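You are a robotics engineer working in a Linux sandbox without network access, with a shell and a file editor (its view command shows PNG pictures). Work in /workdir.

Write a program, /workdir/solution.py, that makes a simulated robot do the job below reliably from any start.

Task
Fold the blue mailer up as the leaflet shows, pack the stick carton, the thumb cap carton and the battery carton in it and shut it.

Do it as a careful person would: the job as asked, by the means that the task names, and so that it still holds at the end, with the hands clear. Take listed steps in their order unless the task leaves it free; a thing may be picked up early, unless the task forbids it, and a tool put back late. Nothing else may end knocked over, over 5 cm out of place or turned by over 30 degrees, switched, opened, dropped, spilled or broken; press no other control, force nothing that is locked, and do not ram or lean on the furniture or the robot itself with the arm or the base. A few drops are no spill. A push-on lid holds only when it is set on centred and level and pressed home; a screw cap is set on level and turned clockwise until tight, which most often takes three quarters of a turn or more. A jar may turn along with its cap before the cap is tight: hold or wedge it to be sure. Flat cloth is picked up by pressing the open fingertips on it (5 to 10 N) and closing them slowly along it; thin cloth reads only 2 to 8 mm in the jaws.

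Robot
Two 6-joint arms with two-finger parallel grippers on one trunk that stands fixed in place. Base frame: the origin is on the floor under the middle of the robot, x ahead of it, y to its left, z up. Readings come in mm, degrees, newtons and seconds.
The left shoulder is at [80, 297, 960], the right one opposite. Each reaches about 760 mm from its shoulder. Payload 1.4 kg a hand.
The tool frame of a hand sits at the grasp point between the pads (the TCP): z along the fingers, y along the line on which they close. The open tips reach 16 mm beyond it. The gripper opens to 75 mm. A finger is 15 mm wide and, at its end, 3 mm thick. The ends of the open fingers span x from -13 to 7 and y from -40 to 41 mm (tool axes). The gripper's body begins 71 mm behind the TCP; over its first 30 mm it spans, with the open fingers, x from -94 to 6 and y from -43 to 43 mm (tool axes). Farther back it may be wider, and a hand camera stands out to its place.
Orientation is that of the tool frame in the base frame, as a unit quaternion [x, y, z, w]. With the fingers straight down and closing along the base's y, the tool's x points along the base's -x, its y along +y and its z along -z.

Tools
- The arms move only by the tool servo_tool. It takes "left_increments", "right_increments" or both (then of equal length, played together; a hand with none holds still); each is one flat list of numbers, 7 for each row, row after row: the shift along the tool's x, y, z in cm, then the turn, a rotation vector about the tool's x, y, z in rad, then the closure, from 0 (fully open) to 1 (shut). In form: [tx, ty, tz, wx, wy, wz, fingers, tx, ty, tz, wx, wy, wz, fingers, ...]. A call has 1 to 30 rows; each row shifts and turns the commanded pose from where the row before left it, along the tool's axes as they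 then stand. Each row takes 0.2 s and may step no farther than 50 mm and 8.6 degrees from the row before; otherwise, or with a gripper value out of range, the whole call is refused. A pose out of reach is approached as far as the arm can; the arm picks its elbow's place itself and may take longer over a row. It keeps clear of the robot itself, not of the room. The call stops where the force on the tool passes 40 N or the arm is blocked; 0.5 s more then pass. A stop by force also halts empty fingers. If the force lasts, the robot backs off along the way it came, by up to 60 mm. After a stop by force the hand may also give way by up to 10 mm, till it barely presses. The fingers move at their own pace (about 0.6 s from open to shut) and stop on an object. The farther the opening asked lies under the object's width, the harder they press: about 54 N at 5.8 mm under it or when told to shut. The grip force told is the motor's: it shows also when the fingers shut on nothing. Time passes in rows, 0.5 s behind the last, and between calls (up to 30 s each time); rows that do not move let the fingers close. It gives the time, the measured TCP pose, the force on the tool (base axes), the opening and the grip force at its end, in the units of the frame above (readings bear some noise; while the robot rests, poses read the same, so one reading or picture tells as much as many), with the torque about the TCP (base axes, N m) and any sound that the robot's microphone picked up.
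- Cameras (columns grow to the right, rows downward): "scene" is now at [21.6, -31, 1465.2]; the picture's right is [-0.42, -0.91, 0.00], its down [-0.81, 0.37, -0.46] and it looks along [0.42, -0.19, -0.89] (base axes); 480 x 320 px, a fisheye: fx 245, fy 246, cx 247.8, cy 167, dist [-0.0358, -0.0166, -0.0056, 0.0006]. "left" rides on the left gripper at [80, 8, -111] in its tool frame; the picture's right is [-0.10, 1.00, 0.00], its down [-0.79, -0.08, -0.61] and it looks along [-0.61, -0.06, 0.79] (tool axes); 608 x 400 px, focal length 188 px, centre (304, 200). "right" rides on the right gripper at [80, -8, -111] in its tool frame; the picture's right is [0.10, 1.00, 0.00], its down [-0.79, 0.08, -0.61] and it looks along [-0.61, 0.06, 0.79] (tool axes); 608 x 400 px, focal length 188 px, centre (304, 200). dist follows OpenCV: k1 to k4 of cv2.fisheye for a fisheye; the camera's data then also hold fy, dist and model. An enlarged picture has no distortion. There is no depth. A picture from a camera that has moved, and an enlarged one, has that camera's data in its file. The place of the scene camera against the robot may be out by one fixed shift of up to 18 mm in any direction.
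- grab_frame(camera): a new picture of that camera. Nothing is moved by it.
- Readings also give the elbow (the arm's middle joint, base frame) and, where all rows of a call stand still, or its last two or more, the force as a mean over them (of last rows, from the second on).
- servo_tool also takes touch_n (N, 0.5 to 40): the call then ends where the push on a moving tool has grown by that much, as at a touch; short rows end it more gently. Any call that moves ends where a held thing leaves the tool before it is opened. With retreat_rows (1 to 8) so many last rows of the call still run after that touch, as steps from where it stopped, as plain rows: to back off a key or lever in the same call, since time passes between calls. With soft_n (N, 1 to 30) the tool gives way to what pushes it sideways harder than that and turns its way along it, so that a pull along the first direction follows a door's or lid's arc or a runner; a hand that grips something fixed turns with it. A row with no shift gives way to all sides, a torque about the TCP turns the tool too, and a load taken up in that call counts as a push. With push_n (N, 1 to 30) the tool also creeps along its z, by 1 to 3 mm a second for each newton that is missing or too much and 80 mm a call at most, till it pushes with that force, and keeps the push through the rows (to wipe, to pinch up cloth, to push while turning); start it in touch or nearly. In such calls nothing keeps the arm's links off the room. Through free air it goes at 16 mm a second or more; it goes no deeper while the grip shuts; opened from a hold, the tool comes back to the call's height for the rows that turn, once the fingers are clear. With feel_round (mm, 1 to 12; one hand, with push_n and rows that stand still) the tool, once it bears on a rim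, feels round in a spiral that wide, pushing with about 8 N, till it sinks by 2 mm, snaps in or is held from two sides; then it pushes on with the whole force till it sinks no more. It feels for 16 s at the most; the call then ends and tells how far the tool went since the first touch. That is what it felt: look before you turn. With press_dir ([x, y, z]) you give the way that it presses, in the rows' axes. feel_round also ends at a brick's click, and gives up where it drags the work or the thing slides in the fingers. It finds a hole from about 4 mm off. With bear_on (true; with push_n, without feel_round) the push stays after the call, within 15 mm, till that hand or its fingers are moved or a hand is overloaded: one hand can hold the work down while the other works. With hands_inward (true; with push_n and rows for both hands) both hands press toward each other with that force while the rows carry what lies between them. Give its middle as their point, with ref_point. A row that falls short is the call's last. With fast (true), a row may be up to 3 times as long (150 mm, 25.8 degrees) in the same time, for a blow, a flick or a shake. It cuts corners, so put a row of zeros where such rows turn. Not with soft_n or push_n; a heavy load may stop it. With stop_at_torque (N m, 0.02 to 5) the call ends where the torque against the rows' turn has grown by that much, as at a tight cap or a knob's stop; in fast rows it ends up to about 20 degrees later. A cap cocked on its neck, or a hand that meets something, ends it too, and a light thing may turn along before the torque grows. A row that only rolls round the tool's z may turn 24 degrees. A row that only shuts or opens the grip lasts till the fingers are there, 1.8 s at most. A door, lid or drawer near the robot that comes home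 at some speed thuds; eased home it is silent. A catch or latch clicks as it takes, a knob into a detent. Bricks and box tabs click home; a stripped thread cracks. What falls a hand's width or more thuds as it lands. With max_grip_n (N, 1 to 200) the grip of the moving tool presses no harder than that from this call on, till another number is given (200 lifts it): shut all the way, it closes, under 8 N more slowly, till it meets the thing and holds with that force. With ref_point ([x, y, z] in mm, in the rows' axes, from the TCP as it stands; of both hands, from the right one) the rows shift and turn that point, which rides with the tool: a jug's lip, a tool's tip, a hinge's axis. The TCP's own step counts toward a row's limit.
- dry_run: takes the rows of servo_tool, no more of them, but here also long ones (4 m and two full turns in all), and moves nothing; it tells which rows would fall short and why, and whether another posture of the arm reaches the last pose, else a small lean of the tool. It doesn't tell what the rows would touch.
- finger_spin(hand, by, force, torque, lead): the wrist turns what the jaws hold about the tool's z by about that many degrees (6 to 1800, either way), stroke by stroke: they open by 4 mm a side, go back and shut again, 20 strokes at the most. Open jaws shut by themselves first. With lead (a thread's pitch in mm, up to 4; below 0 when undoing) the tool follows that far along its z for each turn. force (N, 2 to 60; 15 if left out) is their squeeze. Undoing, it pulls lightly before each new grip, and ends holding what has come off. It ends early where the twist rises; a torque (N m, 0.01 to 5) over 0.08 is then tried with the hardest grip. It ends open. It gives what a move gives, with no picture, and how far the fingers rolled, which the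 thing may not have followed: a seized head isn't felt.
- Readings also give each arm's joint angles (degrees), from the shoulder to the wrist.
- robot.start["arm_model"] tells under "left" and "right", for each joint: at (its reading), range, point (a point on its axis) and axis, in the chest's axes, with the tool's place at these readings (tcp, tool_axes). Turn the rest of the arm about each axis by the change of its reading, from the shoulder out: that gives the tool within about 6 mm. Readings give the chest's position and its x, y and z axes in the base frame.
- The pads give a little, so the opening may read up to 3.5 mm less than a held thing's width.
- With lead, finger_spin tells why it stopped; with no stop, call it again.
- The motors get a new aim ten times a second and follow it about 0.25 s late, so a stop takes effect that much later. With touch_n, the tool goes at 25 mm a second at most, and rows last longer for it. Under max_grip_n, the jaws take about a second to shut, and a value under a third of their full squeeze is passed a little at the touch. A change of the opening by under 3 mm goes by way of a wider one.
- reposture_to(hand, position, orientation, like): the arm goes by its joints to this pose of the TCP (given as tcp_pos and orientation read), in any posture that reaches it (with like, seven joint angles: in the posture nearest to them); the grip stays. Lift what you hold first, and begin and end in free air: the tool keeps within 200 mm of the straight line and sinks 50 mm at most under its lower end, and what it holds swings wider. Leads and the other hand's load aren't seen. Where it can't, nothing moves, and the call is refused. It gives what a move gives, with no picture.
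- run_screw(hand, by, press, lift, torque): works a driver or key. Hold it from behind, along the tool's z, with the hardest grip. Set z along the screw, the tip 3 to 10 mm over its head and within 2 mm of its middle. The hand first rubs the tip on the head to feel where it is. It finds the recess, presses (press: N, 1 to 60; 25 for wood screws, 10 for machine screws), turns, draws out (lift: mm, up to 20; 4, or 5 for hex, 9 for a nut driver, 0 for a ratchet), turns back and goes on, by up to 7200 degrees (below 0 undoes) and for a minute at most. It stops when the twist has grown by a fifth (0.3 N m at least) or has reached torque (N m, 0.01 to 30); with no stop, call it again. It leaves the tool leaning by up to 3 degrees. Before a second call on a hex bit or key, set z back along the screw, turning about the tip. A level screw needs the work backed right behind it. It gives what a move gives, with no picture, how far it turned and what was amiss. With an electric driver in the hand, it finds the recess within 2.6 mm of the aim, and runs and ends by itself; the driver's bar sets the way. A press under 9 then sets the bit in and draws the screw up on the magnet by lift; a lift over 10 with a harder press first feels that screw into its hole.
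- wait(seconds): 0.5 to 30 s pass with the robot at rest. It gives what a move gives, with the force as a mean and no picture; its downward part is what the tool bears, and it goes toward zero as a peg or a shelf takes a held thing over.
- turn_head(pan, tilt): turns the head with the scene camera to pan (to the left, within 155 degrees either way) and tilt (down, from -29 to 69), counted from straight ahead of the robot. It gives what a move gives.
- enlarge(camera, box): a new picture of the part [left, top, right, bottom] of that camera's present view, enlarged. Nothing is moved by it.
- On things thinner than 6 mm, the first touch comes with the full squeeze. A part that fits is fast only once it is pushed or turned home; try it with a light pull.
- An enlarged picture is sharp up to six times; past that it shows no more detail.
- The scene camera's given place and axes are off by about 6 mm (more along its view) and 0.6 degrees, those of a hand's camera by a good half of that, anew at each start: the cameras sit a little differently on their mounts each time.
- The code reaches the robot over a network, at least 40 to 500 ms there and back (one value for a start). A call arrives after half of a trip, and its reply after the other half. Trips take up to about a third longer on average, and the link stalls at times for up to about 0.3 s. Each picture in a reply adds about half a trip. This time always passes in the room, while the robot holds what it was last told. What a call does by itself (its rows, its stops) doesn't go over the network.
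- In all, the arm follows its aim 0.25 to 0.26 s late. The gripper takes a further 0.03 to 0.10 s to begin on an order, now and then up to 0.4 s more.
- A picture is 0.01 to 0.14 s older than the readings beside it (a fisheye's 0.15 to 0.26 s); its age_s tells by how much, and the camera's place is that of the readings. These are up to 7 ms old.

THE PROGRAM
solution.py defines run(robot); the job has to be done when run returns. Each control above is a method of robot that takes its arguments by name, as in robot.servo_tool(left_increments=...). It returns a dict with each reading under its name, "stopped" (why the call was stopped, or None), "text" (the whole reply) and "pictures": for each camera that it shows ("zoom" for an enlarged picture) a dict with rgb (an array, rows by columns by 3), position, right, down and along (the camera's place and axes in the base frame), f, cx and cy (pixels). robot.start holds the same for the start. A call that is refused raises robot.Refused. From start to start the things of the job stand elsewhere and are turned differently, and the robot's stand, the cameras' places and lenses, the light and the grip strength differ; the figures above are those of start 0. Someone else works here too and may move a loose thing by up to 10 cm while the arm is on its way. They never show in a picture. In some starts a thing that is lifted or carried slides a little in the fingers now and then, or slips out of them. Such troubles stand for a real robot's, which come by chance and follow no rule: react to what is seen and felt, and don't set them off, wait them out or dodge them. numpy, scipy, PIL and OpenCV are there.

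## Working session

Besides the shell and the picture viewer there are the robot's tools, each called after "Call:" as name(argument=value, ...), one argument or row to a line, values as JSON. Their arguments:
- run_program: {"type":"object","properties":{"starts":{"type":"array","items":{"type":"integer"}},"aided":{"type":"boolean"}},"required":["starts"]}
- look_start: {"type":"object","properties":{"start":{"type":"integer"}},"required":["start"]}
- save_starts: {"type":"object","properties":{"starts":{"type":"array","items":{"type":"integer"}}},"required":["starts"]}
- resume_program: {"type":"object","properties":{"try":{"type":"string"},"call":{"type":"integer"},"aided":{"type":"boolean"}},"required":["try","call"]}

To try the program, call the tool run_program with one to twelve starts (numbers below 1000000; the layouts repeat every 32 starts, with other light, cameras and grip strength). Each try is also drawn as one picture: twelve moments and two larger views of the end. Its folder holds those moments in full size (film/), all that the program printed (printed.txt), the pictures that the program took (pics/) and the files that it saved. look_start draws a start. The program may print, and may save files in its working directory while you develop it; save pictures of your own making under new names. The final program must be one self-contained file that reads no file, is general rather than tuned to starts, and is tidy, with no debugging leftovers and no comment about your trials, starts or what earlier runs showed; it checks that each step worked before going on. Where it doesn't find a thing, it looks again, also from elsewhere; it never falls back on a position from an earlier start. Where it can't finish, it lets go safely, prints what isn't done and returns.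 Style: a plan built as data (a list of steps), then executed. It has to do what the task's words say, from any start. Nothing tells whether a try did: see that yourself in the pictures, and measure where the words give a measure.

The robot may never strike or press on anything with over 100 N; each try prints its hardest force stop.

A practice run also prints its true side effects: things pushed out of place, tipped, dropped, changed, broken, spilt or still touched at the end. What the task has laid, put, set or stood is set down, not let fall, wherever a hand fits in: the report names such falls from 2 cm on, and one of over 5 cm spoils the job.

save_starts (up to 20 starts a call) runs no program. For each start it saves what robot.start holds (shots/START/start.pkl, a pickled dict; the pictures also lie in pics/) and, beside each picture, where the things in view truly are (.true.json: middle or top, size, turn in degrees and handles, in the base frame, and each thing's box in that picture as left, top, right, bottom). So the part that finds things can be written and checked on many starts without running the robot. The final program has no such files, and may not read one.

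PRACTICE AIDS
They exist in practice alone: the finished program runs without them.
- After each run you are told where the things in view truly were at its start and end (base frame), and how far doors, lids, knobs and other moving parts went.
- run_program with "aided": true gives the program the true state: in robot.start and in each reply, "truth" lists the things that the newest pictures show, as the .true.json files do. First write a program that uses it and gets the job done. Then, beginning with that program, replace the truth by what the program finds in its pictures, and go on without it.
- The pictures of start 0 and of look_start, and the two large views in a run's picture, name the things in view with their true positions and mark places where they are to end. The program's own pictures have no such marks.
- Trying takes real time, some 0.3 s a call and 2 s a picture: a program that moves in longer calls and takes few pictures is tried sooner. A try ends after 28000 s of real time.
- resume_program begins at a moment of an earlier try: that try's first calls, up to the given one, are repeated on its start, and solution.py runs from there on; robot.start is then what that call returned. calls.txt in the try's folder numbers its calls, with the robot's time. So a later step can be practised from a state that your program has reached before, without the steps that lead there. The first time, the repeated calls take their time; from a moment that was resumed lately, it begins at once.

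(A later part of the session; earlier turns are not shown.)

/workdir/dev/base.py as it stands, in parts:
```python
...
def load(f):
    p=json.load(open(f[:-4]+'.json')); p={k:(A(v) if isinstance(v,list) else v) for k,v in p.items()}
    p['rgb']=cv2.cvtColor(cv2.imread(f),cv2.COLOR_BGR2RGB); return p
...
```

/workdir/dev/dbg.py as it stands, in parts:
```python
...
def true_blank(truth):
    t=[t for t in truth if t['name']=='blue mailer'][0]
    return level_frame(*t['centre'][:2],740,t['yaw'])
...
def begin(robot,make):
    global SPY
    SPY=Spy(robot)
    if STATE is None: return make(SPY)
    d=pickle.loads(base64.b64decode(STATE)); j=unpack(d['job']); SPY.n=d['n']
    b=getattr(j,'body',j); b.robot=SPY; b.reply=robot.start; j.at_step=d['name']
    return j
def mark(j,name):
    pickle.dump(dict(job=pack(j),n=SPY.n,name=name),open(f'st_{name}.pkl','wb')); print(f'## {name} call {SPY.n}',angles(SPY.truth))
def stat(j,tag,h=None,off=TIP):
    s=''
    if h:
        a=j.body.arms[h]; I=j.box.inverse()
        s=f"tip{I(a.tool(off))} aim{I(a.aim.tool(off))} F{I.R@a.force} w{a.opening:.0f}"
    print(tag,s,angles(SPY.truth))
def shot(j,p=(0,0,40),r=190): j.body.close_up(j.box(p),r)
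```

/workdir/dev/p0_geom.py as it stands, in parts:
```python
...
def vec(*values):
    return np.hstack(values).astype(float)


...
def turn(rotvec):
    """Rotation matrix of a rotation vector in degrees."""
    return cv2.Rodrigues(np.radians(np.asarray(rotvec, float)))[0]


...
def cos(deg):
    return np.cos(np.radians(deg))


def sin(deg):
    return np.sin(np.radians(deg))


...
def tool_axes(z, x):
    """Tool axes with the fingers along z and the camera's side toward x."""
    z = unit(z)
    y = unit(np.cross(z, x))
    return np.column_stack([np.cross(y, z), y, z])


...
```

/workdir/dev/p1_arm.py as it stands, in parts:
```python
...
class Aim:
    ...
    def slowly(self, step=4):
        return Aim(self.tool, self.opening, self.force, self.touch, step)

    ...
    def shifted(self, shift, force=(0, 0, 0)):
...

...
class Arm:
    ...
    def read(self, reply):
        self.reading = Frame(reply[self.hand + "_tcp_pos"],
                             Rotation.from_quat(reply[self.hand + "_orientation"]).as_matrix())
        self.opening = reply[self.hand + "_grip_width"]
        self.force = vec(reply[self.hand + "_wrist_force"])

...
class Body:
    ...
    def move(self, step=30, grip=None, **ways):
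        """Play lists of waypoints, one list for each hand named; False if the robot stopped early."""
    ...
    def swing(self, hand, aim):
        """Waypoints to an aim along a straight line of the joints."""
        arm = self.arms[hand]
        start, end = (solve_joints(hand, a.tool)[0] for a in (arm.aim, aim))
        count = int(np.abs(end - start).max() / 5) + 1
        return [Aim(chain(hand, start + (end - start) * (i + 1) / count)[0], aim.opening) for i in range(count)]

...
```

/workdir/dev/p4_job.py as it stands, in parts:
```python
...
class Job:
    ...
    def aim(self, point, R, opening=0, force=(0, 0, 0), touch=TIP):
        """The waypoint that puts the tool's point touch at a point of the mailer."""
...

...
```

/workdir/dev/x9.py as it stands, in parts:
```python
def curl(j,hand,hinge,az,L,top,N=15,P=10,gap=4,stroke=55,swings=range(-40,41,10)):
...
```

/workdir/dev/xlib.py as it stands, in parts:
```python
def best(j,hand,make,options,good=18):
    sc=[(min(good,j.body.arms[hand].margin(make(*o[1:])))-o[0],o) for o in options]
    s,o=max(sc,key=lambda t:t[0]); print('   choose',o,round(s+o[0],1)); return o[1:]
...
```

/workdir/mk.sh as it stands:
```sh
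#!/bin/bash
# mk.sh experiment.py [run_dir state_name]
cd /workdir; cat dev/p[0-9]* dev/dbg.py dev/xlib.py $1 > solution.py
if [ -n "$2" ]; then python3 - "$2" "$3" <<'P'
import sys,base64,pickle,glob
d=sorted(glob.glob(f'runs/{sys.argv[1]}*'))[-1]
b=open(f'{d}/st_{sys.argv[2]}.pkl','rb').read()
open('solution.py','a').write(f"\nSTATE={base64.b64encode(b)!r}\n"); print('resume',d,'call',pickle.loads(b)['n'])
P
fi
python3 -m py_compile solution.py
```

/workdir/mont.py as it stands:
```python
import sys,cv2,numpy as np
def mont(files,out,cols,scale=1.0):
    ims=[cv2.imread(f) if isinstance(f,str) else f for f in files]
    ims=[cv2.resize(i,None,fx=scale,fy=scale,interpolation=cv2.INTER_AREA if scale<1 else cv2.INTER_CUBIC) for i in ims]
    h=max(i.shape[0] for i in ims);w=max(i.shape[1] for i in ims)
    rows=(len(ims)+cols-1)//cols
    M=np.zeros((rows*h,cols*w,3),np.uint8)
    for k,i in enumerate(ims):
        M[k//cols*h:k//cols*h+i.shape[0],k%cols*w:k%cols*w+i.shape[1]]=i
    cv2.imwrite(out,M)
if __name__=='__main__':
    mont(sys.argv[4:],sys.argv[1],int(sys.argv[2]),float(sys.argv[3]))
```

```bash
cd /workdir && cat dev/p0_geom.py dev/p1_arm.py
```

```text
import cv2
import numpy as np
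from scipy.optimize import least_squares
from scipy.spatial.transform import Rotation

HANDS = {"left": 1, "right": -1}
X, Y, Z = np.eye(3)


class Failed(Exception):
    """A step that could not be done."""


# ---------------------------------------------------------------- geometry

def vec(*values):
    return np.hstack(values).astype(float)


def unit(v):
    v = np.asarray(v, float)
    return v / np.linalg.norm(v)


def turn(rotvec):
    """Rotation matrix of a rotation vector in degrees."""
    return cv2.Rodrigues(np.radians(np.asarray(rotvec, float)))[0]


def turn_of(R):
    """Rotation vector, in degrees, of a rotation matrix."""
    return np.degrees(Rotation.from_matrix(R).as_rotvec())


def cos(deg):
    return np.cos(np.radians(deg))


def sin(deg):
    return np.sin(np.radians(deg))


def heading(v):
    return np.degrees(np.arctan2(v[1], v[0]))


def wrap(deg, period=360):
    return (deg + period / 2) % period - period / 2


def lean(azimuth, tilt):
    """The downward direction, leant by tilt so that it points toward azimuth."""
    return vec(sin(tilt) * cos(azimuth), sin(tilt) * sin(azimuth), -cos(tilt))


def tool_axes(z, x):
    """Tool axes with the fingers along z and the camera's side toward x."""
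    z = unit(z)
    y = unit(np.cross(z, x))
    return np.column_stack([np.cross(y, z), y, z])


class Frame:
    """A rigid placement: origin p and axes R."""

    def __init__(self, p=(0, 0, 0), R=np.eye(3)):
        self.p, self.R = np.array(p, float), np.array(R, float)

    def __call__(self, points):
        return np.asarray(points, float) @ self.R.T + self.p

    def __matmul__(self, other):
        return Frame(self(other.p), self.R @ other.R)

    def inverse(self):
        return Frame(-self.R.T @ self.p, self.R.T)

    def toward(self, other, share):
        return Frame(self.p + share * (other.p - self.p), self.R @ turn(share * turn_of(self.R.T @ other.R)))


def level_frame(x, y, z, yaw):
    return Frame((x, y, z), turn(Z * yaw))


# -------------------------------------------------------------- kinematics

WRIST_TO_TCP = vec(44, 0, 166.3)
TIP = vec(0, 0, 16)
OPENING = 75.0


def shoulder(hand):
    return vec(60, 300 * HANDS[hand], 960)


def chain(hand, q):
    """Tool frame, joint points and joint axes at the angles q."""
    s = HANDS[hand]
    links = (((0, 0, 0), -s * Z, 0), ((20, 0, 0), Y, 0), ((0, 0, 264), Y, 0),
             ((-60, 0, 245), Y, 0), ((0, 0, 74), -s * X, 90), ((0, 0, 0), -s * Z, 0))
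    p, R, points, axes = shoulder(hand), np.eye(3), [], []
    for angle, (link, axis, zero) in zip(q, links):
        p = p + R @ link
        points.append(p)
        axes.append(R @ axis)
        R = R @ turn(axis * (angle - zero))
    return Frame(p + R @ WRIST_TO_TCP, R), np.array(points), np.array(axes)


def solve_joints(hand, tool):
    """Joint angles for a tool frame, and how far (degrees) they stay from their limits."""
    s = HANDS[hand]
    wrist = tool(-WRIST_TO_TCP) - shoulder(hand)
    yaw = heading(wrist)
    M = turn(-Z * yaw) @ tool.R
    pitch = wrap(np.degrees(np.arctan2(M[0, 2], M[2, 2])) - 120) + 120
    side = -np.degrees(np.arcsin(np.clip(M[1, 2], -1, 1)))
    roll = np.degrees(np.arctan2(M[1, 0], M[1, 1]))
    r, z = np.hypot(*wrist[:2]) - 20 - 74 * sin(pitch), wrist[2] - 74 * cos(pitch)
    upper, fore, span = 264.0, 252.24, np.hypot(r, z)
    bend = np.arccos(np.clip((span ** 2 - upper ** 2 - fore ** 2) / (2 * upper * fore), -1, 1))
    lift = np.degrees(np.arctan2(r, z) - np.arctan2(fore * np.sin(bend), upper + fore * np.cos(bend)))
    elbow = np.degrees(bend) + 13.76
    q = vec(-s * yaw, lift, elbow, pitch - lift - elbow, 90 - s * side, -s * roll)
    margin = min(88 - abs(q[3]), 88 - abs(side), 118 - abs(roll), 175 - elbow, (upper + fore - span) / 2)
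    return q, margin


HAND_POINTS = np.array([(0, 0, 10), (88, 0, -124), (-70, 0, -85), (-44, 0, -130), (-20, 45, -65), (-20, -45, -65),
                        -WRIST_TO_TCP])
HAND_RADII = vec(0, 3, 24, 15, 0, 0, 15)


def chest_clearance(tool):
    """How far (mm) the hand stays from the robot's chest."""
    points = tool(HAND_POINTS)
    return (np.hypot(np.maximum(points[:, 0] - 135, 0), np.maximum(points[:, 2] - 875, 0)) - 42 - HAND_RADII).min()


def joint_torques(points, axes, at, force):
    return np.cross(axes, at - points) @ force / 1000


def gravity_torques(tool, points, axes):
    masses = ((1.5, points[1:3].mean(0), 2), (1.0, points[2:4].mean(0), 3), (0.45, points[3], 3),
              (0.4, points[4], 4), (0.7, tool((-40, 0, -95)), 6))
    return sum(joint_torques(points, axes, at, -9.81 * kg * Z) * (np.arange(6) < n) for kg, at, n in masses)


# -------------------------------------------------------------------- arms

STIFFNESS = np.radians([80, 80, 80, 15, 10, 10])
TRAIL = vec(0.22, 0.75, 0.45, 0.33, 0.45, 0.38)
SAG = vec(0, 0.1, 0.1, 0.45, 0.15, 0)


class Aim:
    """A waypoint: a tool frame, the opening and the force that the fingertips are to give."""

    def __init__(self, tool, opening=0.0, force=(0, 0, 0), touch=TIP, step=None):
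        self.tool, self.opening, self.force = tool, float(opening), np.array(force, float)
        self.touch, self.step = np.array(touch, float), step

    def slowly(self, step=4):
        return Aim(self.tool, self.opening, self.force, self.touch, step)

    def toward(self, other, share):
        return Aim(self.tool.toward(other.tool, share), self.opening + share * (other.opening - self.opening),
                   self.force + share * (other.force - self.force), self.touch + share * (other.touch - self.touch))

    def shifted(self, shift, force=(0, 0, 0)):
        return Aim(Frame(self.tool.p + shift, self.tool.R), self.opening, force, self.touch)

    def opened(self, opening):
        return Aim(self.tool, opening, self.force, self.touch)


class Arm:
    """One arm: what it reads, what it was told, and how both differ from where it truly is."""

    def __init__(self, hand, reply):
        self.hand = hand
        self.errors = np.zeros(18)
        self.read(reply)
        self.settle()

    def read(self, reply):
        self.reading = Frame(reply[self.hand + "_tcp_pos"],
                             Rotation.from_quat(reply[self.hand + "_orientation"]).as_matrix())
        self.opening = reply[self.hand + "_grip_width"]
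        self.force = vec(reply[self.hand + "_wrist_force"])

    def settle(self):
        """Take the measured pose as the commanded one, as the robot does after a stop."""
        self.command = self.reading
        self.aim = Aim(self.tool, getattr(self, "aim", self).opening)
        self.joints = solve_joints(self.hand, self.reading)[0]
        self.slack = np.zeros(6)

    def base_error(self, errors):
        pivot = shoulder(self.hand)
        return Frame(pivot + errors[:3], turn(errors[3:6])) @ Frame(-pivot)

    def true_tool(self, reading, errors):
        q = solve_joints(self.hand, reading)[0]
        q = q + errors[6:12] + SAG * gravity_torques(*chain(self.hand, q))
        return self.base_error(errors) @ chain(self.hand, q)[0]

    def mount_error(self, errors):
        return Frame(errors[12:15], turn(errors[15:18]))

    @property
    def tool(self):
        return self.true_tool(self.reading, self.errors)

    def joints_for(self, tool):
        q, margin = solve_joints(self.hand, self.base_error(self.errors).inverse() @ tool)
        return q - self.errors[6:12] - SAG * gravity_torques(*chain(self.hand, q)), margin

    def margin(self, aims):
        room = []
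        for aim in aims:
            q, margin = self.joints_for(aim.tool)
            tool = chain(self.hand, q)[0]
            room.append(min(solve_joints(self.hand, tool)[1], chest_clearance(tool)) if margin > 0 else margin)
        return min(room)

    def path(self, aims, usual):
        """The waypoints filled in so that no step is longer than step mm or 6 degrees."""
        filled, last = [], self.aim
        for aim in aims:
            step = aim.step or usual
            length = max(np.linalg.norm(aim.tool.p - last.tool.p) / step,
                         np.linalg.norm(turn_of(last.tool.R.T @ aim.tool.R)) / min(6, step / 3),
                         np.linalg.norm(aim.force - last.force) / 5)
            count = max(1, int(np.ceil(length - 1e-6)))
            filled += [last.toward(aim, (i + 1) / count) for i in range(count)]
            last = aim
        return filled

    def rows_to(self, aim):
        """Servo rows to one waypoint, leading the joints by their friction and by the wanted force."""
        q = self.joints_for(aim.tool)[0]
        tool, points, axes = chain(self.hand, q)
        self.slack = np.clip(self.slack + 2 * (q - self.joints), -TRAIL, TRAIL)
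        lead = joint_torques(points, axes, tool(aim.touch), aim.force) / STIFFNESS
        goal = chain(self.hand, q + self.slack + lead)[0]
        size = max(np.linalg.norm(goal.p - self.command.p) / 48,
                   np.linalg.norm(turn_of(self.command.R.T @ goal.R)) / 8.4)
        count, start, rows = max(1, int(np.ceil(size))), self.command, []
        for i in range(count):
            following = start.toward(goal, (i + 1) / count)
            step = self.command.inverse() @ following
            rows.append([*step.p / 10, *np.radians(turn_of(step.R)), np.clip(1 - aim.opening / OPENING, 0, 1)])
            self.command = following
        self.aim, self.joints = aim, q
        return rows


class Body:
    """The robot with both arms."""

    def __init__(self, robot):
        self.robot = robot
        self.arms = {hand: Arm(hand, robot.start) for hand in HANDS}
        self.head_error = Frame()
        self.reply = robot.start

    def note(self, reply):
        self.reply = reply
        for arm in self.arms.values():
            arm.read(reply)

    def move(self, step=30, grip=None, **ways):
        """Play lists of waypoints, one list for each hand named; False if the robot stopped early."""
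        paths = {hand: self.arms[hand].path(aims, step) for hand, aims in ways.items()}
        rows = {hand: [] for hand in paths}
        for i in range(max(map(len, paths.values()))):
            for hand, path in paths.items():
                rows[hand] += self.arms[hand].rows_to(path[min(i, len(path) - 1)])
            longest = max(map(len, rows.values()))
            for played in rows.values():
                played += [[0] * 6 + played[-1][6:]] * (longest - len(played))
        for first in range(0, longest, 30):
            self.note(self.robot.servo_tool(**({'max_grip_n': grip} if grip else {}), **{
                hand + "_increments": [float(v) for row in played[first:first + 30] for v in row]
                for hand, played in rows.items()}))
            if self.reply["stopped"] or "out of reach" in self.reply["text"]:
                self.halted()
                return False
        return True

    def halted(self):
        print("STOPPED", self.reply["stopped"] or [l for l in self.reply["text"].splitlines() if "reach" in l])
        for arm in self.arms.values():
            arm.settle()

    def swing(self, hand, aim):
        """Waypoints to an aim along a straight line of the joints."""
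        arm = self.arms[hand]
        start, end = (solve_joints(hand, a.tool)[0] for a in (arm.aim, aim))
        count = int(np.abs(end - start).max() / 5) + 1
        return [Aim(chain(hand, start + (end - start) * (i + 1) / count)[0], aim.opening) for i in range(count)]

    def reposture(self, hand, tool):
        arm = self.arms[hand]
        self.note(self.robot.reposture_to(hand=hand, position=tool.p.tolist(),
                                          orientation=Rotation.from_matrix(tool.R).as_quat().tolist()))
        arm.settle()
        arm.command = tool

    def picture(self, camera):
        data = self.robot.grab_frame(camera=camera)["pictures"][camera]
        return View(data, self.camera_error(camera))

    def camera_error(self, camera):
        if camera == "scene":
            return self.head_error
        arm = self.arms[camera]
        return arm.tool @ arm.mount_error(arm.errors) @ arm.reading.inverse()

    def face(self, point):
        """Turn the head toward a point and take a picture."""
        way = point - self.robot.start["pictures"]["scene"]["position"][2] * Z
        tilt = np.degrees(np.arctan2(-way[2], np.hypot(*way[:2])))
        self.note(self.robot.turn_head(pan=float(heading(way)), tilt=float(min(tilt, 68))))
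        self.wide = self.picture("scene")
        return self.wide

    def close_up(self, point, radius):
        """An enlarged picture from the head of what lies within radius of a point."""
        middle = self.wide.project(point)
        half = self.wide.f * radius / np.linalg.norm(point - self.wide.frame.p)
        height, width = self.wide.rgb.shape[:2]
        box = np.clip(vec(middle - half, middle + half), 0, (width, height) * 2)
        data = self.robot.enlarge(camera="scene", box=[int(v) for v in box])["pictures"]["zoom"]
        return View(data, self.head_error)
```

```bash
cd /workdir && cat dev/p2_vision.py dev/p3_calib.py dev/p4_job.py
```

```text
# ------------------------------------------------------------------ vision

class View:
    """A picture with its camera."""

    def __init__(self, data, error):
        self.rgb, self.f = data["rgb"], data["f"]
        self.scale = vec(data["f"], data.get("fy", data["f"]))
        self.centre = vec(data["cx"], data["cy"])
        self.dist = data["dist"] if data.get("model") == "fisheye" else None
        axes = Rotation.from_matrix(np.column_stack([data["right"], data["down"], data["along"]])).as_matrix()
        self.stated = Frame(data["position"], axes)
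        self.frame = error @ self.stated
        smooth = cv2.GaussianBlur(self.rgb.astype(np.float32), (0, 0), 0.7)
        self.blue = (smooth[..., 2] - smooth[..., 0]) / (smooth[..., 2] + smooth[..., 0] + 25)

    def project(self, points):
        c = (np.asarray(points, float) - self.frame.p) @ self.frame.R
        if self.dist is None:
            gain = 1 / np.maximum(c[..., 2:], 1e-3)
        else:
            r = np.linalg.norm(c[..., :2], axis=-1, keepdims=True) + 1e-9
            angle = np.arctan2(r, c[..., 2:])
            gain = angle * np.polyval([*self.dist[::-1], 1], angle ** 2) / r
        return self.centre + self.scale * gain * c[..., :2]

    def sample(self, image, pixels):
        grid = (np.clip(pixels, -1e4, 1e4) - 0.5).astype(np.float32)
        return cv2.remap(image, grid[..., 0], grid[..., 1], cv2.INTER_LINEAR)


def blank_outline():
    """The right half of the flat blank's cut edges, the card on their left."""
    ear = [(128, 54.5), (132, 58), (132, 104), (107, 118.5), (85, 120), (85, 122.3)]
    front = [(0, -111.5), (7.4, -114.6), (10.5, -122.3)] + [(x, -y) for x, y in ear[::-1]]
    side = [(132, -53), (159.5, -53), (159.8, -48.5), (235, -45.5), (235, 45.5), (159.8, 48.5), (159.5, 53), (132, 53)]
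    wing = [(76.7, 124.5), (88, 125.5), (100, 130), (112, 137.5), (125, 149.5), (138.5, 166), (138.5, 192.5),
            (76.7, 214), (76.7, 221.5), (72, 221.9)]
    tuck = [(50 + 22 * cos(a), 263.7 + 22 * sin(a)) for a in np.linspace(0, 90, 5)] + [(0, 285.7)]
    return [front, side, ear, wing + tuck]


def edge_samples(line, spacing=5):
    """Points along a polyline with their outward normals."""
    points, normals = [], []
    for a, b in zip(np.array(line[:-1], float), np.array(line[1:], float)):
        length = np.linalg.norm(b - a)
        count = int(length / spacing) if length > 6 else 0
        for share in (np.arange(count) + 0.5) / max(count, 1):
            points.append([*(a + share * (b - a)), 3])
            normals.append([(b - a)[1] / length, (a - b)[0] / length, 0])
    return np.reshape(points, (-1, 3)), np.reshape(normals, (-1, 3))


def flat_edges():
    points, normals = (np.vstack(part) for part in zip(*map(edge_samples, blank_outline())))
    return np.vstack([points, points * (-1, 1, 1)]), np.vstack([normals, normals * (-1, 1, 1)])


def find_edges(view, points, normals, reach):
    """For each model point: its pixel, the outward direction, how far off blue meets wood, and if it does."""
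    pixels = view.project(points)
    along = view.project(points + 0.5 * np.cross(Z, normals)) - pixels
    out = along[:, ::-1] * (1, -1) / (np.linalg.norm(along, axis=1, keepdims=True) + 1e-9)
    out *= np.sign(((view.project(points + 0.5 * normals) - pixels) * out).sum(1, keepdims=True))
    steps = np.arange(-reach - 3, reach + 3.01, 0.5)
    blue = view.sample(view.blue, pixels[:, None] + out[:, None] * steps[:, None])
    drop = (blue[:, 4:-8] - blue[:, 8:-4]) * (blue[:, :-12] > 0.12) * (blue[:, 12:] < -0.05)
    drop *= 1 - 0.5 * (steps[6:-6] / reach) ** 2
    best = np.clip(drop.argmax(1), 1, drop.shape[1] - 2)
    before, peak, after = (drop[np.arange(len(best)), best + i] for i in (-1, 0, 1))
    fine = 0.25 * (before - after) / np.minimum(before - 2 * peak + after, -1e-3) * (before > 0) * (after > 0)
    ahead = (points - view.frame.p) @ view.frame.R[:, 2] > 20
    return pixels, out, steps[6:-6][best] + np.clip(fine, -0.5, 0.5), (peak > 0.1) & ahead


def fit_flat(view, blank, reaches=(45, 45, 30, 20, 12, 8, 5, 4, 3, 3)):
    """Lay the flat blank's outline on a picture: its frame, the fit's information and the edge points met."""
    points, normals = flat_edges()
    for reach in reaches:
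        placed = blank(points)
        pixels, out, miss, found = find_edges(view, placed, normals @ blank.R.T, reach)
        if found.sum() < 20:
            return blank, np.zeros((6, 6)), 0
        moves = [axis for axis in np.eye(3)] + [np.cross(axis, placed - blank.p) / 100 for axis in np.eye(3)]
        J = np.column_stack([((view.project(placed + 0.1 * m) - pixels) * out).sum(1) * 10 for m in moves])
        change = np.zeros(6)
        for _ in range(6):
            weight = found / (1 + ((miss - J @ change) / max(0.5, reach / 6)) ** 2)
            information = (J.T * weight) @ J
            change = np.linalg.solve(information + np.eye(6) * 0.003 * reach, (J.T * weight) @ miss)
        blank = Frame(blank.p + change[:3], turn(np.degrees(change[3:] / 100)) @ blank.R)
    return blank, information, int((found & (np.abs(miss - J @ change) < 1)).sum())


# ------------------------------------------------------------- calibration

ERROR_SPREAD = np.repeat([15, 1.2, 2.5, 2.5, 3.5, 0.35], 3)


def calibrate(arm, blank, shots):
    """Fit the arm's errors to where its camera saw the blank from several poses."""
    def misses(errors):
        terms = [errors / ERROR_SPREAD]
        for reading, seen, root in shots:
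            expected = arm.true_tool(reading, errors) @ arm.mount_error(errors) @ seen
            terms.append(root @ vec(expected.p - blank.p, np.radians(turn_of(expected.R @ blank.R.T)) * 100))
        return np.concatenate(terms)
    arm.errors = least_squares(misses, arm.errors, x_scale=ERROR_SPREAD, loss="soft_l1", f_scale=2).x
    arm.aim = Aim(arm.true_tool(chain(arm.hand, arm.joints)[0], arm.errors), arm.aim.opening)


def sighting(body, hand, blank):
    """Where the hand's camera sees the blank, in the tool's axes, or None."""
    arm, view = body.arms[hand], body.picture(hand)
    seen, information, count = fit_flat(view, blank)
    if count < 70:
        return None
    lever = np.eye(6)
    lever[:3, 3:] = np.cross(np.eye(3), arm.tool.p - blank.p).T / 100
    spread = np.linalg.inv(information / 2 + 1e-6 * np.eye(6))
    back = np.linalg.inv(lever)
    spread = spread + back @ np.diag([0.5] * 3 + [0.25] * 3) ** 2 @ back.T
    root = np.linalg.cholesky(np.linalg.inv(spread)).T
    return arm.reading, arm.reading.inverse() @ body.camera_error(hand).inverse() @ seen, root


def park_aim(hand, opening=0):
    return Aim(Frame((270, 400 * HANDS[hand], 970), tool_axes(-Z, -X)), opening)


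def calibration_aims(arm, blank):
    """Poses over the blank, with many rolls and leans, from which the hand's camera sees it."""
    s = HANDS[arm.hand]
    for roll, azimuth, tilt in ((0, 0, 10), (-80, 90, 35), (-80, -90, 20), (0, 180, 15), (0, 0, 45),
                                (80, 90, 20), (80, -90, 35)):
        for back in np.arange(0, 1, 0.1):
            place = blank((0, 20, 90))
            place[:2] += back * (shoulder(arm.hand) - place)[:2] * 0.6
            out = heading(place - shoulder(arm.hand))
            R = tool_axes(lean(out + s * azimuth, tilt), turn(Z * (out + s * roll)) @ -X)
            aim = Aim(Frame(place, R))
            if arm.margin([aim]) > 6:
                yield aim
                break


def calibrate_arm(body, hand, blank):
    arm, shots = body.arms[hand], []
    for aim in calibration_aims(arm, blank):
        body.move(**{hand: body.swing(hand, aim) + [aim]}, step=45)
        shot = sighting(body, hand, blank)
        if shot:
            shots.append(shot)
            calibrate(arm, blank, shots)
    body.move(**{hand: body.swing(hand, park_aim(hand))}, step=45)
    return shots


# --------------------------------------------------------------------- job

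class Job:
    """What is known of the mailer, and the moves that are made on it (in the mailer's own axes)."""

    def __init__(self, robot):
        self.body = Body(robot)
        self.box = None

    def aim(self, point, R, opening=0, force=(0, 0, 0), touch=TIP):
        """The waypoint that puts the tool's point touch at a point of the mailer."""
        return Aim(self.box @ Frame(point, R) @ Frame(-vec(touch)), opening, self.box.R @ vec(force), touch)

    def move(self, step=30, **ways):
        return self.body.move(step=step, **ways)


def lower_pad(R, opening=OPENING):
    """The tip of the pad that hangs lower, in the tool's axes."""
    return vec(0, -np.sign(R[2, 1]) * opening / 2, 16)
```

```bash
cd /workdir && cat dev/dbg.py dev/xlib.py dev/x9.py; cat zs.sh last.sh
```

```text
import pickle,base64
np.set_printoptions(precision=1,suppress=True,linewidth=170)
def true_blank(truth):
    t=[t for t in truth if t['name']=='blue mailer'][0]
    return level_frame(*t['centre'][:2],740,t['yaw'])
def short(n): return ''.join(w[0] for w in n.split()[2:]).upper()+('id' if n.endswith('lid') else '')
def angles(truth,all=False):
    o=[];m=''
    for t in truth or []:
        if t['name']=='blue mailer': m=f"M({t['centre'][0]:.0f},{t['centre'][1]:.0f},{t['centre'][2]:.0f}) {t['yaw']:.0f} t{t['tilt']:.0f} "
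        if 'now' in t and (all or abs(t['now'])>.5): o.append(short(t['name'])+f"={t['now']:.0f}")
    return m+' '.join(sorted(o))
def pack(o):
    if isinstance(o,dict): return {k:pack(v) for k,v in o.items()}
    if isinstance(o,(list,tuple)): return type(o)(pack(v) for v in o)
    if type(o).__name__ in globals() and hasattr(o,'__dict__'): return {'@':type(o).__name__,**{k:pack(v) for k,v in vars(o).items() if k not in('robot','reply')}}
    return o
def unpack(o):
    if isinstance(o,dict):
        d={k:unpack(v) for k,v in o.items() if k!='@'}
        if '@' in o: x=object.__new__(globals()[o['@']]); x.__dict__.update({'touch':TIP,'step':None} if o['@']=='Aim' else {}); x.__dict__.update(d); return x
        return d
    if isinstance(o,(list,tuple)): return type(o)(unpack(v) for v in o)
    return o
class Spy:
    def __init__(s,r): s.r=r; s.start=r.start; s.truth=r.start.get('truth'); s.n=0
    def __getattr__(s,k):
        def f(**kw):
            s.n+=1; r=getattr(s.r,k)(**kw); s.truth=r.get('truth',s.truth); return r
        return f
STATE=None
def begin(robot,make):
    global SPY
    SPY=Spy(robot)
    if STATE is None: return make(SPY)
    d=pickle.loads(base64.b64decode(STATE)); j=unpack(d['job']); SPY.n=d['n']
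    b=getattr(j,'body',j); b.robot=SPY; b.reply=robot.start; j.at_step=d['name']
    return j
def mark(j,name):
    pickle.dump(dict(job=pack(j),n=SPY.n,name=name),open(f'st_{name}.pkl','wb')); print(f'## {name} call {SPY.n}',angles(SPY.truth))
def stat(j,tag,h=None,off=TIP):
    s=''
    if h:
        a=j.body.arms[h]; I=j.box.inverse()
        s=f"tip{I(a.tool(off))} aim{I(a.aim.tool(off))} F{I.R@a.force} w{a.opening:.0f}"
    print(tag,s,angles(SPY.truth))
def shot(j,p=(0,0,40),r=190): j.body.close_up(j.box(p),r)
def best(j,hand,make,options,good=18):
    sc=[(min(good,j.body.arms[hand].margin(make(*o[1:])))-o[0],o) for o in options]
    s,o=max(sc,key=lambda t:t[0]); print('   choose',o,round(s+o[0],1)); return o[1:]
def padR(az,tilt,side,swing):
    z=lean(az,tilt); R=tool_axes(z,turn(Z*(az+90*side))@X); return R@turn(Y*swing)
def TT(j,hinge,az):
    hinge=vec(hinge,1.5); d=lean(az,90)
    def T(R,a,r,Fr=0,Fz=0,g=75,h=1.5,Ft=0):
        u=-d*cos(a)+Z*sin(a); n=-d*sin(a)-Z*cos(a)
        return j.aim(hinge+r*u+h*n,R,g,-Fr*u-Fz*Z-Ft*n,lower_pad(R,g))
    return T
def hold(j,hand,p,R,F=15):
    p=vec(p,3)
    j.move(**{hand:[j.aim(p+Z*60,R),j.aim(p+Z*12,R),j.aim(p,R,0,(0,0,-2)).slowly(),j.aim(p,R,0,(0,0,-F))]})
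def pinch(j,hinge,az,a,r,side,swing=0,g=0,F=(0,0,0),h=0):
    "fingers along the flap (angle a) pointing at its crease; TCP at radius r"
    d=lean(az,90); u=-d*cos(a)+Z*sin(a); n=-d*sin(a)-Z*cos(a)
    R=tool_axes(-u,side*np.cross(Z,d))@turn(Y*swing)
    return j.aim(vec(hinge,1.5)+r*u+h*n,R,g,F,(0,0,0))
def tstat(j,tag,h):
    a=j.body.arms[h]; I=j.box.inverse(); t=I@a.tool; m=I@a.aim.tool
    print(tag,f"tcp{t.p} d{t.p-m.p} rot{turn_of(t.R@m.R.T)} F{I.R@a.force} w{a.opening:.1f}",angles(SPY.truth))
def dry(j,hand,frames):
    c=j.body.arms[hand].command; rows=[]
    for f in frames:
        s=c.inverse()@f; rows+=[*s.p/10,*np.radians(turn_of(s.R)),1]; c=f
    return j.body.robot.dry_run(**{hand+'_increments':[float(v) for v in rows]})
def span(j,hand,hinge,az,L,tops,N=15,P=10,gap=4):
    b=j.body; mv=lambda w,**k:j.move(**{hand:w},**k); d=lean(az,90); ax=np.cross(Z,d)
    def A(a,side,swing,g=75,N=0,dz=0,w=75):
        R=tool_axes(-Z,side*ax)@turn(Y*swing); R=turn(ax*(a-2.3))@R
        inner=vec(0,np.sign(R[:,1]@(turn(ax*a)@d))*w/2,16)
        return j.aim(vec(hinge,3+dz)+d*(w-L-(gap if w==75 else 0)),R,g,(0,0,-N),inner)
    side,swing=best(j,hand,lambda s,w:[A(a,s,w) for a in (0,tops[-1])],[(abs(s)*.5,sd,s) for sd in (1,-1) for s in range(-30,31,10)])
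    S=lambda a,*r,**k:A(a,side,swing,*r,**k)
    mv(b.swing(hand,S(0,dz=70))+[S(0,dz=12),S(0,N=2).slowly(),S(-1,N=N),S(-1,N=N)]); tstat(j,'down',hand)
    w=L-1
    mv([S(-1,0,N,w=w)]*6,grip=P); tstat(j,'shut',hand)
    last=0
    for top in tops:
        mv([S(a,0,N,w=w) for a in range(last+5,top+1,5)]); tstat(j,f'to {top}',hand); last=top
    shot(j,vec(hinge,30),110)
    mv([S(top,75,3,w=w),S(top,75,0,w=w),S(top,75,0,w=w),S(top-15,dz=30),S(0,dz=70)],grip=200); shot(j); tstat(j,'away',hand)
def curl(j,hand,hinge,az,L,top,N=15,P=10,gap=4,stroke=55,swings=range(-40,41,10)):
    b=j.body; mv=lambda w,**k:j.move(**{hand:w},**k); d=lean(az,90); ax=np.cross(Z,d); arm=b.arms[hand]
    def A(a,side,swing,g=75,N=0,dz=0,w=75,off=0,r=0):
        R=turn(ax*a)@tool_axes(-Z,side*ax)@turn(Y*swing)
        inner=vec(0,np.sign(R[:,1]@(turn(ax*a)@d))*w/2,16)
        return j.aim(vec(hinge,3+dz)+d*off+turn(ax*a)@Z*r,R,g,(0,0,-N),inner)
    side,swing=best(j,hand,lambda s,w:[A(a,s,w) for a in (0,stroke)]+[A(top-90,s,w,w=3,r=L-30)],[(abs(s)*.3,sd,s) for sd in (1,-1) for s in swings],10)
    S=lambda a,*r,**k:A(a,side,swing,*r,**k)
    o=75-L-gap
    mv(b.swing(hand,S(0,dz=70,off=o))+[S(0,dz=12,off=o),S(-2.3,N=2,off=o).slowly(),S(-3,N=N,off=o),S(-3,N=N,off=o)]+[S(-3,0,N,w=L-1)]*6+[S(a,0,N,w=L-1) for a in range(0,stroke+1,5)],grip=P); tstat(j,'span',hand)
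    mv([S(stroke,75,8)]*2+[S(a,75,8) for a in range(stroke,-1,-5)]+[S(0,75,8)]); tstat(j,'back',hand)
    w=L*cos(25)
    mv([S(0,0,N,w=w)]*6); tstat(j,'hook',hand); w=arm.opening
    mv([S(a,0,N,w=w) for a in range(0,stroke+1,5)]); tstat(j,'stroke',hand)
    mv([S(stroke,75,8)]*2+[S(a,75,8) for a in range(stroke,-1,-5)]+[S(0,75,8)]); tstat(j,'back',hand)
    mv([S(0,g,8,w=g).slowly(3) for g in (60,50,40,30,20,10)]+[S(0,0,8,w=3)]*3,grip=200); tstat(j,'pinch',hand)
    mv([S(a,0,8,w=3) for a in range(0,top-89,5)]); tstat(j,'top',hand); shot(j,vec(hinge,30),130)
    mv([S(a,0,3,w=3) for a in range(top-90,-6,-5)]+[S(-10,40,0,w=20,dz=5)]*3+[S(-10,40,0,w=20,dz=90)]); shot(j); tstat(j,'free',hand)
def run(robot):
    j=begin(robot,Job); b=j.body
    curl(j,'right',(164,-27),180,71,145); mark(j,'curl')
#!/bin/bash
cd /workdir; python3 mont.py m.png ${1:-4} ${2:-0.9} $(ls $(./last.sh)/pics/*zoom*.png | tail -${3:-12})
#!/bin/bash
ls -d /workdir/runs/* | tail -${1:-1} | head -1
```

View /workdir/start0/pics/000_scene.png

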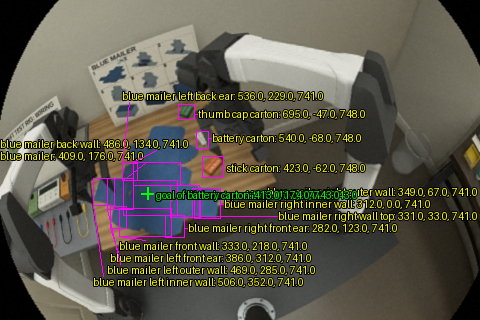

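```bash
cd /workdir && ls *.png runs/028_start11 runs/028_start11/pics | head -80; cat runs/028_start11/printed.txt; python3 - <<'P'
import json,glob
f=sorted(glob.glob('shots/11/pics/*scene*.true.json'))[0]
for t in json.load(open(f)) if isinstance(json.load(open(f)),list) else json.load(open(f)).get('things',[]):
    print(t)
P
```

```text
m.png
rect.png
rect_raw.png

runs/028_start11:
calls.txt
film
film.png
pics
printed.txt
solution.py
st_curl.pkl

runs/028_start11/pics:
047_scene.json
047_scene.png
060_zoom.json
060_zoom.png
063_zoom.json
063_zoom.png
   choose (6.0, 1, -20) 7.9
span tcp[171.7 -36.9  39.9] d[-0.1 -4.5 -0.4] rot[-0.9  0.1 -0.4] F[ 1.6 -0.7 14.7] w63.8 M(407,57,742) -83 t0 RIW=57 RWT=1
back tcp[208.3 -37.2  20.2] d[ 6.8 -4.7  2.2] rot[-0.9 -1.7  0.1] F[ 0.9  1.  11. ] w74.5 M(407,57,742) -82 t0 RIW=22 RWT=-1
hook tcp[203.5 -38.4  18.8] d[ 7.3 -5.9  0.7] rot[-1.  -1.9  0.3] F[ 2.2 -1.5 16.4] w64.6 M(406,55,742) -82 t0 RIW=21 RWT=-2
stroke tcp[171.  -37.1  39.1] d[ 0.8 -4.6  1.1] rot[-0.6 -0.3 -0.5] F[ 2.1 -1.  15.2] w61.2 M(406,56,742) -82 t0 RIW=74 RWT=1
back tcp[208.  -37.2  20.2] d[ 6.5 -4.7  2.1] rot[-0.5 -1.6  0.1] F[0.  1.2 9.4] w74.9 M(406,55,742) -82 t0 RIW=33
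pinch tcp[175.5 -36.1  18.7] d[10.  -3.6  0.7] rot[-0.9 -2.1 -0. ] F[ 3.5 -2.1 10.3] w2.3 M(408,49,742) -82 t0 RIW=88 RWT=4
top tcp[156.7 -34.5  16.4] d[ 4.1 -2.   3.6] rot[-0.3 -0.5 -0.1] F[ 2.  -0.3  8.9] w2.3 M(408,49,742) -82 t0 RIW=93 RWT=53
free tcp[177.7 -33.3 105.6] d[ 1.2 -0.8 -0.5] rot[-0. -0.  0.] F[-0.6  0.2 -1.6] w40.3 M(408,52,742) -82 t0 RIW=51 ROW=1 RWT=21
## curl call 45 M(408,52,742) -82 t0 RIW=51 ROW=1 RWT=21
{'name': 'blue mailer', 'centre': [407.0, 59.0, 741.0], 'size': [176.0, 103.0, 3.0], 'yaw': -83.0, 'tilt': 0, 'foot_top_z': [740.0, 743.0], 'box': [159, 262, 214, 312]}
{'name': 'stick carton', 'centre': [381.0, -243.0, 748.0], 'size': [62.0, 36.0, 17.0], 'yaw': 163.0, 'tilt': 0, 'foot_top_z': [740.0, 757.0], 'box': [263, 256, 277, 275]}
{'name': 'blue mailer inside', 'top': [411.0, 59.0, 743.0], 'size': [132.0, 76.0], 'yaw': -83.0}
{'name': 'thumb cap carton', 'centre': [583.0, -174.0, 748.0], 'size': [52.0, 40.0, 16.0], 'yaw': 2.0, 'tilt': 0, 'foot_top_z': [740.0, 756.0]}
{'name': 'battery carton', 'centre': [354.0, -139.0, 748.0], 'size': [56.0, 36.0, 16.0], 'yaw': -106.0, 'tilt': 0, 'foot_top_z': [740.0, 756.0], 'box': [235, 276, 254, 288]}
{'name': 'blue mailer front wall', 'centre': [321.0, 48.0, 741.0], 'moves': 'turns', 'axis': [-0.13, 0.99, 0.0], 'pivot': [356.0, 52.0, 741.0], 'now': 0.0, 'shut_open': [90.0, 0.0], 'box': [162, 284, 224, 331]}
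{'name': 'blue mailer right front ear', 'centre': [336.0, -59.0, 741.0], 'handles': [[342.0, -75.0, 741.0]], 'moves': 'turns', 'axis': [-0.99, -0.13, 0.0], 'pivot': [331.0, -37.0, 741.0], 'now': -0.0, 'shut_open': [90.0, 0.0], 'box': [212, 285, 233, 307]}
{'name': 'blue mailer left front ear', 'centre': [308.0, 155.0, 741.0], 'handles': [[310.0, 172.0, 741.0]], 'moves': 'turns', 'axis': [0.99, 0.13, 0.0], 'pivot': [309.0, 132.0, 741.0], 'now': -0.0, 'shut_open': [90.0, 0.0], 'box': [152, 310, 174, 329]}
{'name': 'blue mailer right inner wall', 'centre': [432.0, -140.0, 741.0], 'handles': [[436.0, -168.0, 741.0]], 'moves': 'turns', 'axis': [-0.99, -0.13, 0.0], 'pivot': [428.0, -106.0, 741.0], 'now': -0.0, 'shut_open': [90.0, 0.0], 'box': [221, 254, 252, 279]}
{'name': 'blue mailer right wall top', 'centre': [428.0, -103.0, 741.0], 'moves': 'turns', 'axis': [-0.99, -0.13, 0.0], 'pivot': [427.0, -99.0, 741.0], 'now': -0.0, 'shut_open': [90.0, 0.0]}
{'name': 'blue mailer right outer wall', 'centre': [423.0, -64.0, 741.0], 'moves': 'turns', 'axis': [-0.99, -0.13, 0.0], 'pivot': [418.0, -29.0, 741.0], 'now': -0.0, 'shut_open': [90.0, 0.0], 'box': [199, 256, 233, 290]}
{'name': 'blue mailer left outer wall', 'centre': [391.0, 182.0, 741.0], 'moves': 'turns', 'axis': [0.99, 0.13, 0.0], 'pivot': [396.0, 146.0, 741.0], 'now': -0.0, 'shut_open': [90.0, 0.0], 'box': [136, 288, 162, 318]}
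{'name': 'blue mailer left wall top', 'centre': [386.0, 220.0, 741.0], 'moves': 'turns', 'axis': [0.99, 0.13, 0.0], 'pivot': [387.0, 217.0, 741.0], 'now': -0.0, 'shut_open': [90.0, 0.0], 'box': [135, 290, 145, 314]}
{'name': 'blue mailer back wall', 'centre': [493.0, 70.0, 741.0], 'moves': 'turns', 'axis': [0.13, -0.99, 0.0], 'pivot': [458.0, 65.0, 741.0], 'now': -0.0, 'shut_open': [90.0, 0.0], 'box': [180, 250, 200, 272]}
{'name': 'blue mailer right back ear', 'centre': [505.0, -37.0, 741.0], 'handles': [[504.0, -54.0, 741.0]], 'moves': 'turns', 'axis': [-0.99, -0.13, 0.0], 'pivot': [505.0, -14.0, 741.0], 'now': 0.0, 'shut_open': [90.0, 0.0], 'box': [191, 249, 211, 265]}
{'name': 'blue mailer left inner wall', 'centre': [381.0, 258.0, 741.0], 'handles': [[378.0, 285.0, 741.0]], 'moves': 'turns', 'axis': [0.99, 0.13, 0.0], 'pivot': [386.0, 224.0, 741.0], 'now': -0.0, 'shut_open': [90.0, 0.0], 'box': [117, 287, 146, 324]}
```

```bash
cd /workdir && cat dev/off.py; cat dev/x8.py; cat runs/027_start11/printed.txt; tail -5 runs/028_start11/calls.txt; ls runs/00[2-6]*/pics | head -40
```

```text
import glob
exec(''.join(open(f).read() for f in sorted(glob.glob('dev/p[0-2]*'))))
np.set_printoptions(precision=0,suppress=True,linewidth=170)
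def pinchF(hinge,az,a,r,side,swing=0):
    d=lean(az,90); u=-d*cos(a)+Z*sin(a)
    return Frame(vec(hinge,1.5)+r*u,tool_axes(-u,side*np.cross(Z,d))@turn(Y*swing))
def run(robot):
    j=begin(robot,Job); b=j.body
    j.box=true_blank(SPY.truth)
    hand='left'; mv=lambda w,**k:j.move(**{hand:w},**k)
    P=lambda a,side,swing,r=62,**k: pinch(j,(-10,-51.5),90,a,r,side,swing,**k)
    side,swing=best(j,hand,lambda s,w:[P(a,s,w) for a in (48,90,135)],[(abs(s)*.5,sd,s) for sd in (1,-1) for s in range(-40,31,10)])
    R=(j.box.inverse()@P(48,side,swing).tool).R
    T=TT(j,(-10,-51.5),90); off=lower_pad(R,50)
    U=lambda p: j.aim(p,R,50,touch=off)
    mv([U((-10,-135,60)),U((-10,-135,8)).slowly(12),U((-10,-105,6)).slowly(8)]); stat(j,'under',hand,off)
    mv([P(40,side,swing,g=30,h=-8).slowly(4),P(48,side,swing,g=0).slowly(4)]+[P(48,side,swing,g=0)]*3); shot(j); tstat(j,'pinch',hand)
    D=(0,0,-7); last=48
    for top in (90,135):
        mv([P(a,side,swing,F=D) for a in range(last,top+1,5)]+[P(top,side,swing,F=D)]*2); shot(j); tstat(j,f'to {top}',hand); last=top
        print('torque',j.box.R.T@vec(b.reply['left_wrist_torque'])*100)
    mark(j,'p135')
    j.box=true_blank(SPY.truth)
    RR=tool_axes(lean(150,30),-Y); T=TT(j,(75,-51.5),90)
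    def Q(a,h,F): 
        u=vec(0,-cos(a),sin(a)); n=vec(0,-sin(a),-cos(a)); return j.aim(vec(75,-51.5,1.5)+52*u+h*n,RR,0,(0,0,-F))
    print(b.arms['right'].margin([Q(130,3,0),Q(175,3,0)]))
    j.move(right=b.swing('right',Q(130,3,0).shifted(Z*70))+[Q(130,15,0),Q(130,3,4).slowly(),Q(130,3,10)]); shot(j); stat(j,'press','right')
    e=b.arms[hand].aim; mv([e.opened(15).shifted(0)]*3+[e.opened(15).shifted(-e.tool.R[:,2]*50),e.opened(15).shifted(-e.tool.R[:,2]*50+Z*50)]); shot(j); stat(j,'left off','right')
    e=b.arms[hand].aim; mv([e.shifted(vec(0,150,0))])
    for a in (145,160,175):
        j.move(right=[Q(a-10,3,10),Q(a-5,3,10),Q(a,3,10),Q(a,3,10)]); shot(j); stat(j,f'to {a}','right')
    j.move(right=[Q(178,3,18)]*2); shot(j); stat(j,'hard','right')
    j.move(right=[Q(a,3,4) for a in range(170,80,-10)]+[Q(70,15,0),Q(70,15,0).shifted(Z*80)]); shot(j); stat(j,'free','right')
   choose (20.0, 1, -40) 13.5
STOPPED ["left hand out of reach, approached as far as the arm can: row 12 (row 12: the arm would meet the robot's body; short by 4.0 mm and 0.0 degrees)"]
under tip[ -12.7 -136.9    9.2] aim[ -12.7 -136.9    9.2] F[-0.5  0.6  2.5] w50 M(411,60,742) -82 t0 FW=18
pinch tcp[ -6.9 -91.7  49.9] d[3.1 1.3 2.3] rot[ 0.8 -0.3 -0.1] F[-0.1  0.3 -2. ] w0.0 M(439,60,742) -81 t0 FW=23
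to 90 tcp[-26.9 -65.1  42.8] d[-16.9 -13.6 -20.7] rot[-2.6  4.4  0.9] F[-1.  -2.6 -0.3] w0.0 M(464,65,742) -84 t0 FW=21
torque [ 2.  -0.3  3. ]
to 135 tcp[-20.7 -25.6  30.8] d[-10.7 -17.9 -14.5] rot[-2.9  4.7 -2. ] F[-0.9 -5.1  2.3] w0.0 M(492,63,742) -85 t0 FW=14
torque [-4.   0.6 -4. ]
## p135 call 48 M(492,63,742) -85 t0 FW=14
42.29303449759618
press tip[ 96.6 -41.1   5. ] aim[ 75.  -20.4  43.3] F[-0.4  0.4  3. ] w0 M(492,63,742) -85 t0 FW=14
STOPPED ['left hand out of reach, approached as far as the arm can: row 7 (row 7: joint 4 at its end (1 is at the shoulder); short by 36.0 mm and 1.0 degrees)']
left off tip[ 96.7 -41.2   5.1] aim[ 96.7 -41.2   5.1] F[-0.7  0.4  3.1] w0 M(492,63,742) -85 t0 FW=18
STOPPED ['left hand out of reach, approached as far as the arm can: row 1 (row 1: joint 4 at its end (1 is at the shoulder); short by 22.0 mm and 1.0 degrees)']
to 145 tip[ 97.2 -40.9   2.9] aim[ 75.  -10.6  33.8] F[ 2.1 -4.8  9.6] w0 M(492,63,742) -85 t0 FW=18
to 160 tip[ 96.5 -41.2   1.6] aim[75.  -3.7 22.1] F[ 2.5 -5.7 13.7] w0 M(492,63,742) -85 t0 FW=18
to 175 tip[ 95.  -41.6   0.6] aim[75.  0.  9.] F[ 4.2 -7.3 19.1] w0 M(492,63,742) -85 t0 FW=18
hard tip[ 95.8 -41.9  -1.8] aim[75.   0.4  6.3] F[ 3.4 -3.4 27.9] w0 M(492,63,742) -85 t0 FW=18
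free tip[ 81.9 -86.5 111.9] aim[ 75.  -83.4 125.2] F[ 1.5 -1.6 -1.3] w0 M(492,63,742) -85 t0 FW=18
41 103.4 s servo_tool
42 106.4 s servo_tool
43 106.5 s enlarge
44 111.1 s servo_tool
45 111.2 s enlarge
runs/002_start14/pics:
000_left.json
000_left.png
000_right.json
000_right.png
000_scene.json
000_scene.png

runs/004_start14/pics:
000_left.json
000_left.png
000_right.json
000_right.png
000_scene.json
000_scene.png
004_scene.json
004_scene.png
005_zoom.json
005_zoom.png
006_zoom.json
006_zoom.png
007_zoom.json
007_zoom.png
008_zoom.json
008_zoom.png
009_zoom.json
009_zoom.png
010_zoom.json
010_zoom.png
011_zoom.json
011_zoom.png
012_zoom.json
012_zoom.png

runs/005_start28/pics:
000_left.json
000_left.png
000_right.json
000_right.png
000_scene.json
```

```bash
cd /workdir && python3 - <<'P'
s=open('dev/x9.py').read()
i=s.index('def run')
open('dev/xlib.py','a').write(s[:i].replace('def curl(j,hand,hinge,az,L,top,','def curl(j,hand,hinge,az,L,top,only=0,').replace('''    mv([S(0,g,8,w=g).slowly(3)''','''    if only: mv([S(0,75,0),S(0,75,0,dz=70)],grip=200); return
    mv([S(0,g,8,w=g).slowly(3)'''))
P
cat > dev/x10.py <<'E'
def run(robot):
    j=begin(robot,Job); b=j.body
    curl(j,'left',(-30,-51.5),90,71,0,only=1)
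    shot(j); j.box=true_blank(SPY.truth); mark(j,'fw35')
    RH=tool_axes(-Z,X)@turn(Y*0)
    opts=[(0,sd) for sd in (1,-1)]
    H=lambda sd,F=(0,0,0),dz=0: j.aim((-25,72,3+dz),turn(Y*-25)@tool_axes(-Z,sd*X),60,F)
    sd,=best(j,'left',lambda s:[H(s)],opts)
    j.move(left=b.swing('left',H(sd,dz=80))+[H(sd,dz=12),H(sd,(0,0,-2)).slowly(),H(sd,(0,0,-22))]); stat(j,'hold','left')
    def Q(a,sp,F=0,h=0):
        u=vec(0,-cos(a),sin(a)); n=vec(0,-sin(a),-cos(a)); o=vec(28,-51.5,1.5)
        p=o+55*u+(4.5+h)*n if a>=85 else o+70*u+vec(0,-5-h,-16)
        R=turn(X*np.interp(a,(80,130),(18,5)))@turn(Y*25)@tool_axes(-Z,sp*X)
        return j.aim(p,R,0,-F*n-Z*(3 if 85<a and F else 0))
    sp,=best(j,'right',lambda s:[Q(a,s) for a in (35,90,170)],opts)
    j.move(right=b.swing('right',Q(33,sp,h=15).shifted(Z*70))+[Q(33,sp,h=12),Q(33,sp).slowly()]); stat(j,'at','right')
    last=35
    for top in (60,90,120,150,175):
        A=list(range(last,top+1,5)); last=top
        F=[0.6*np.radians(min(a-33,0.44*a+5.5))/(0.055 if a>=85 else 0.07) for a in A]
        j.move(right=[Q(a,sp,f) for a,f in zip(A,F)],left=[H(sd,(0,-0.6*f*sin(a),-22)) for a,f in zip(A,F)]); shot(j,(0,-30,30),120); stat(j,f'to {top}','right')
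    j.move(right=[Q(175,sp,18)]*2); shot(j,(0,-30,30),120); stat(j,'hard','right')
    A=list(range(170,80,-10))
    j.move(right=[Q(a,sp,(a-90)/10) for a in A]+[Q(85,sp,h=20),Q(85,sp,h=20).shifted(Z*80)],left=[H(sd,(0,0,-15))]); shot(j); stat(j,'free','right')
    j.move(left=[H(sd),H(sd,dz=100)]); shot(j); mark(j,'fw')
E
./mk.sh dev/x10.py 014 cal
```

```text
resume runs/014_start11 call 34
```

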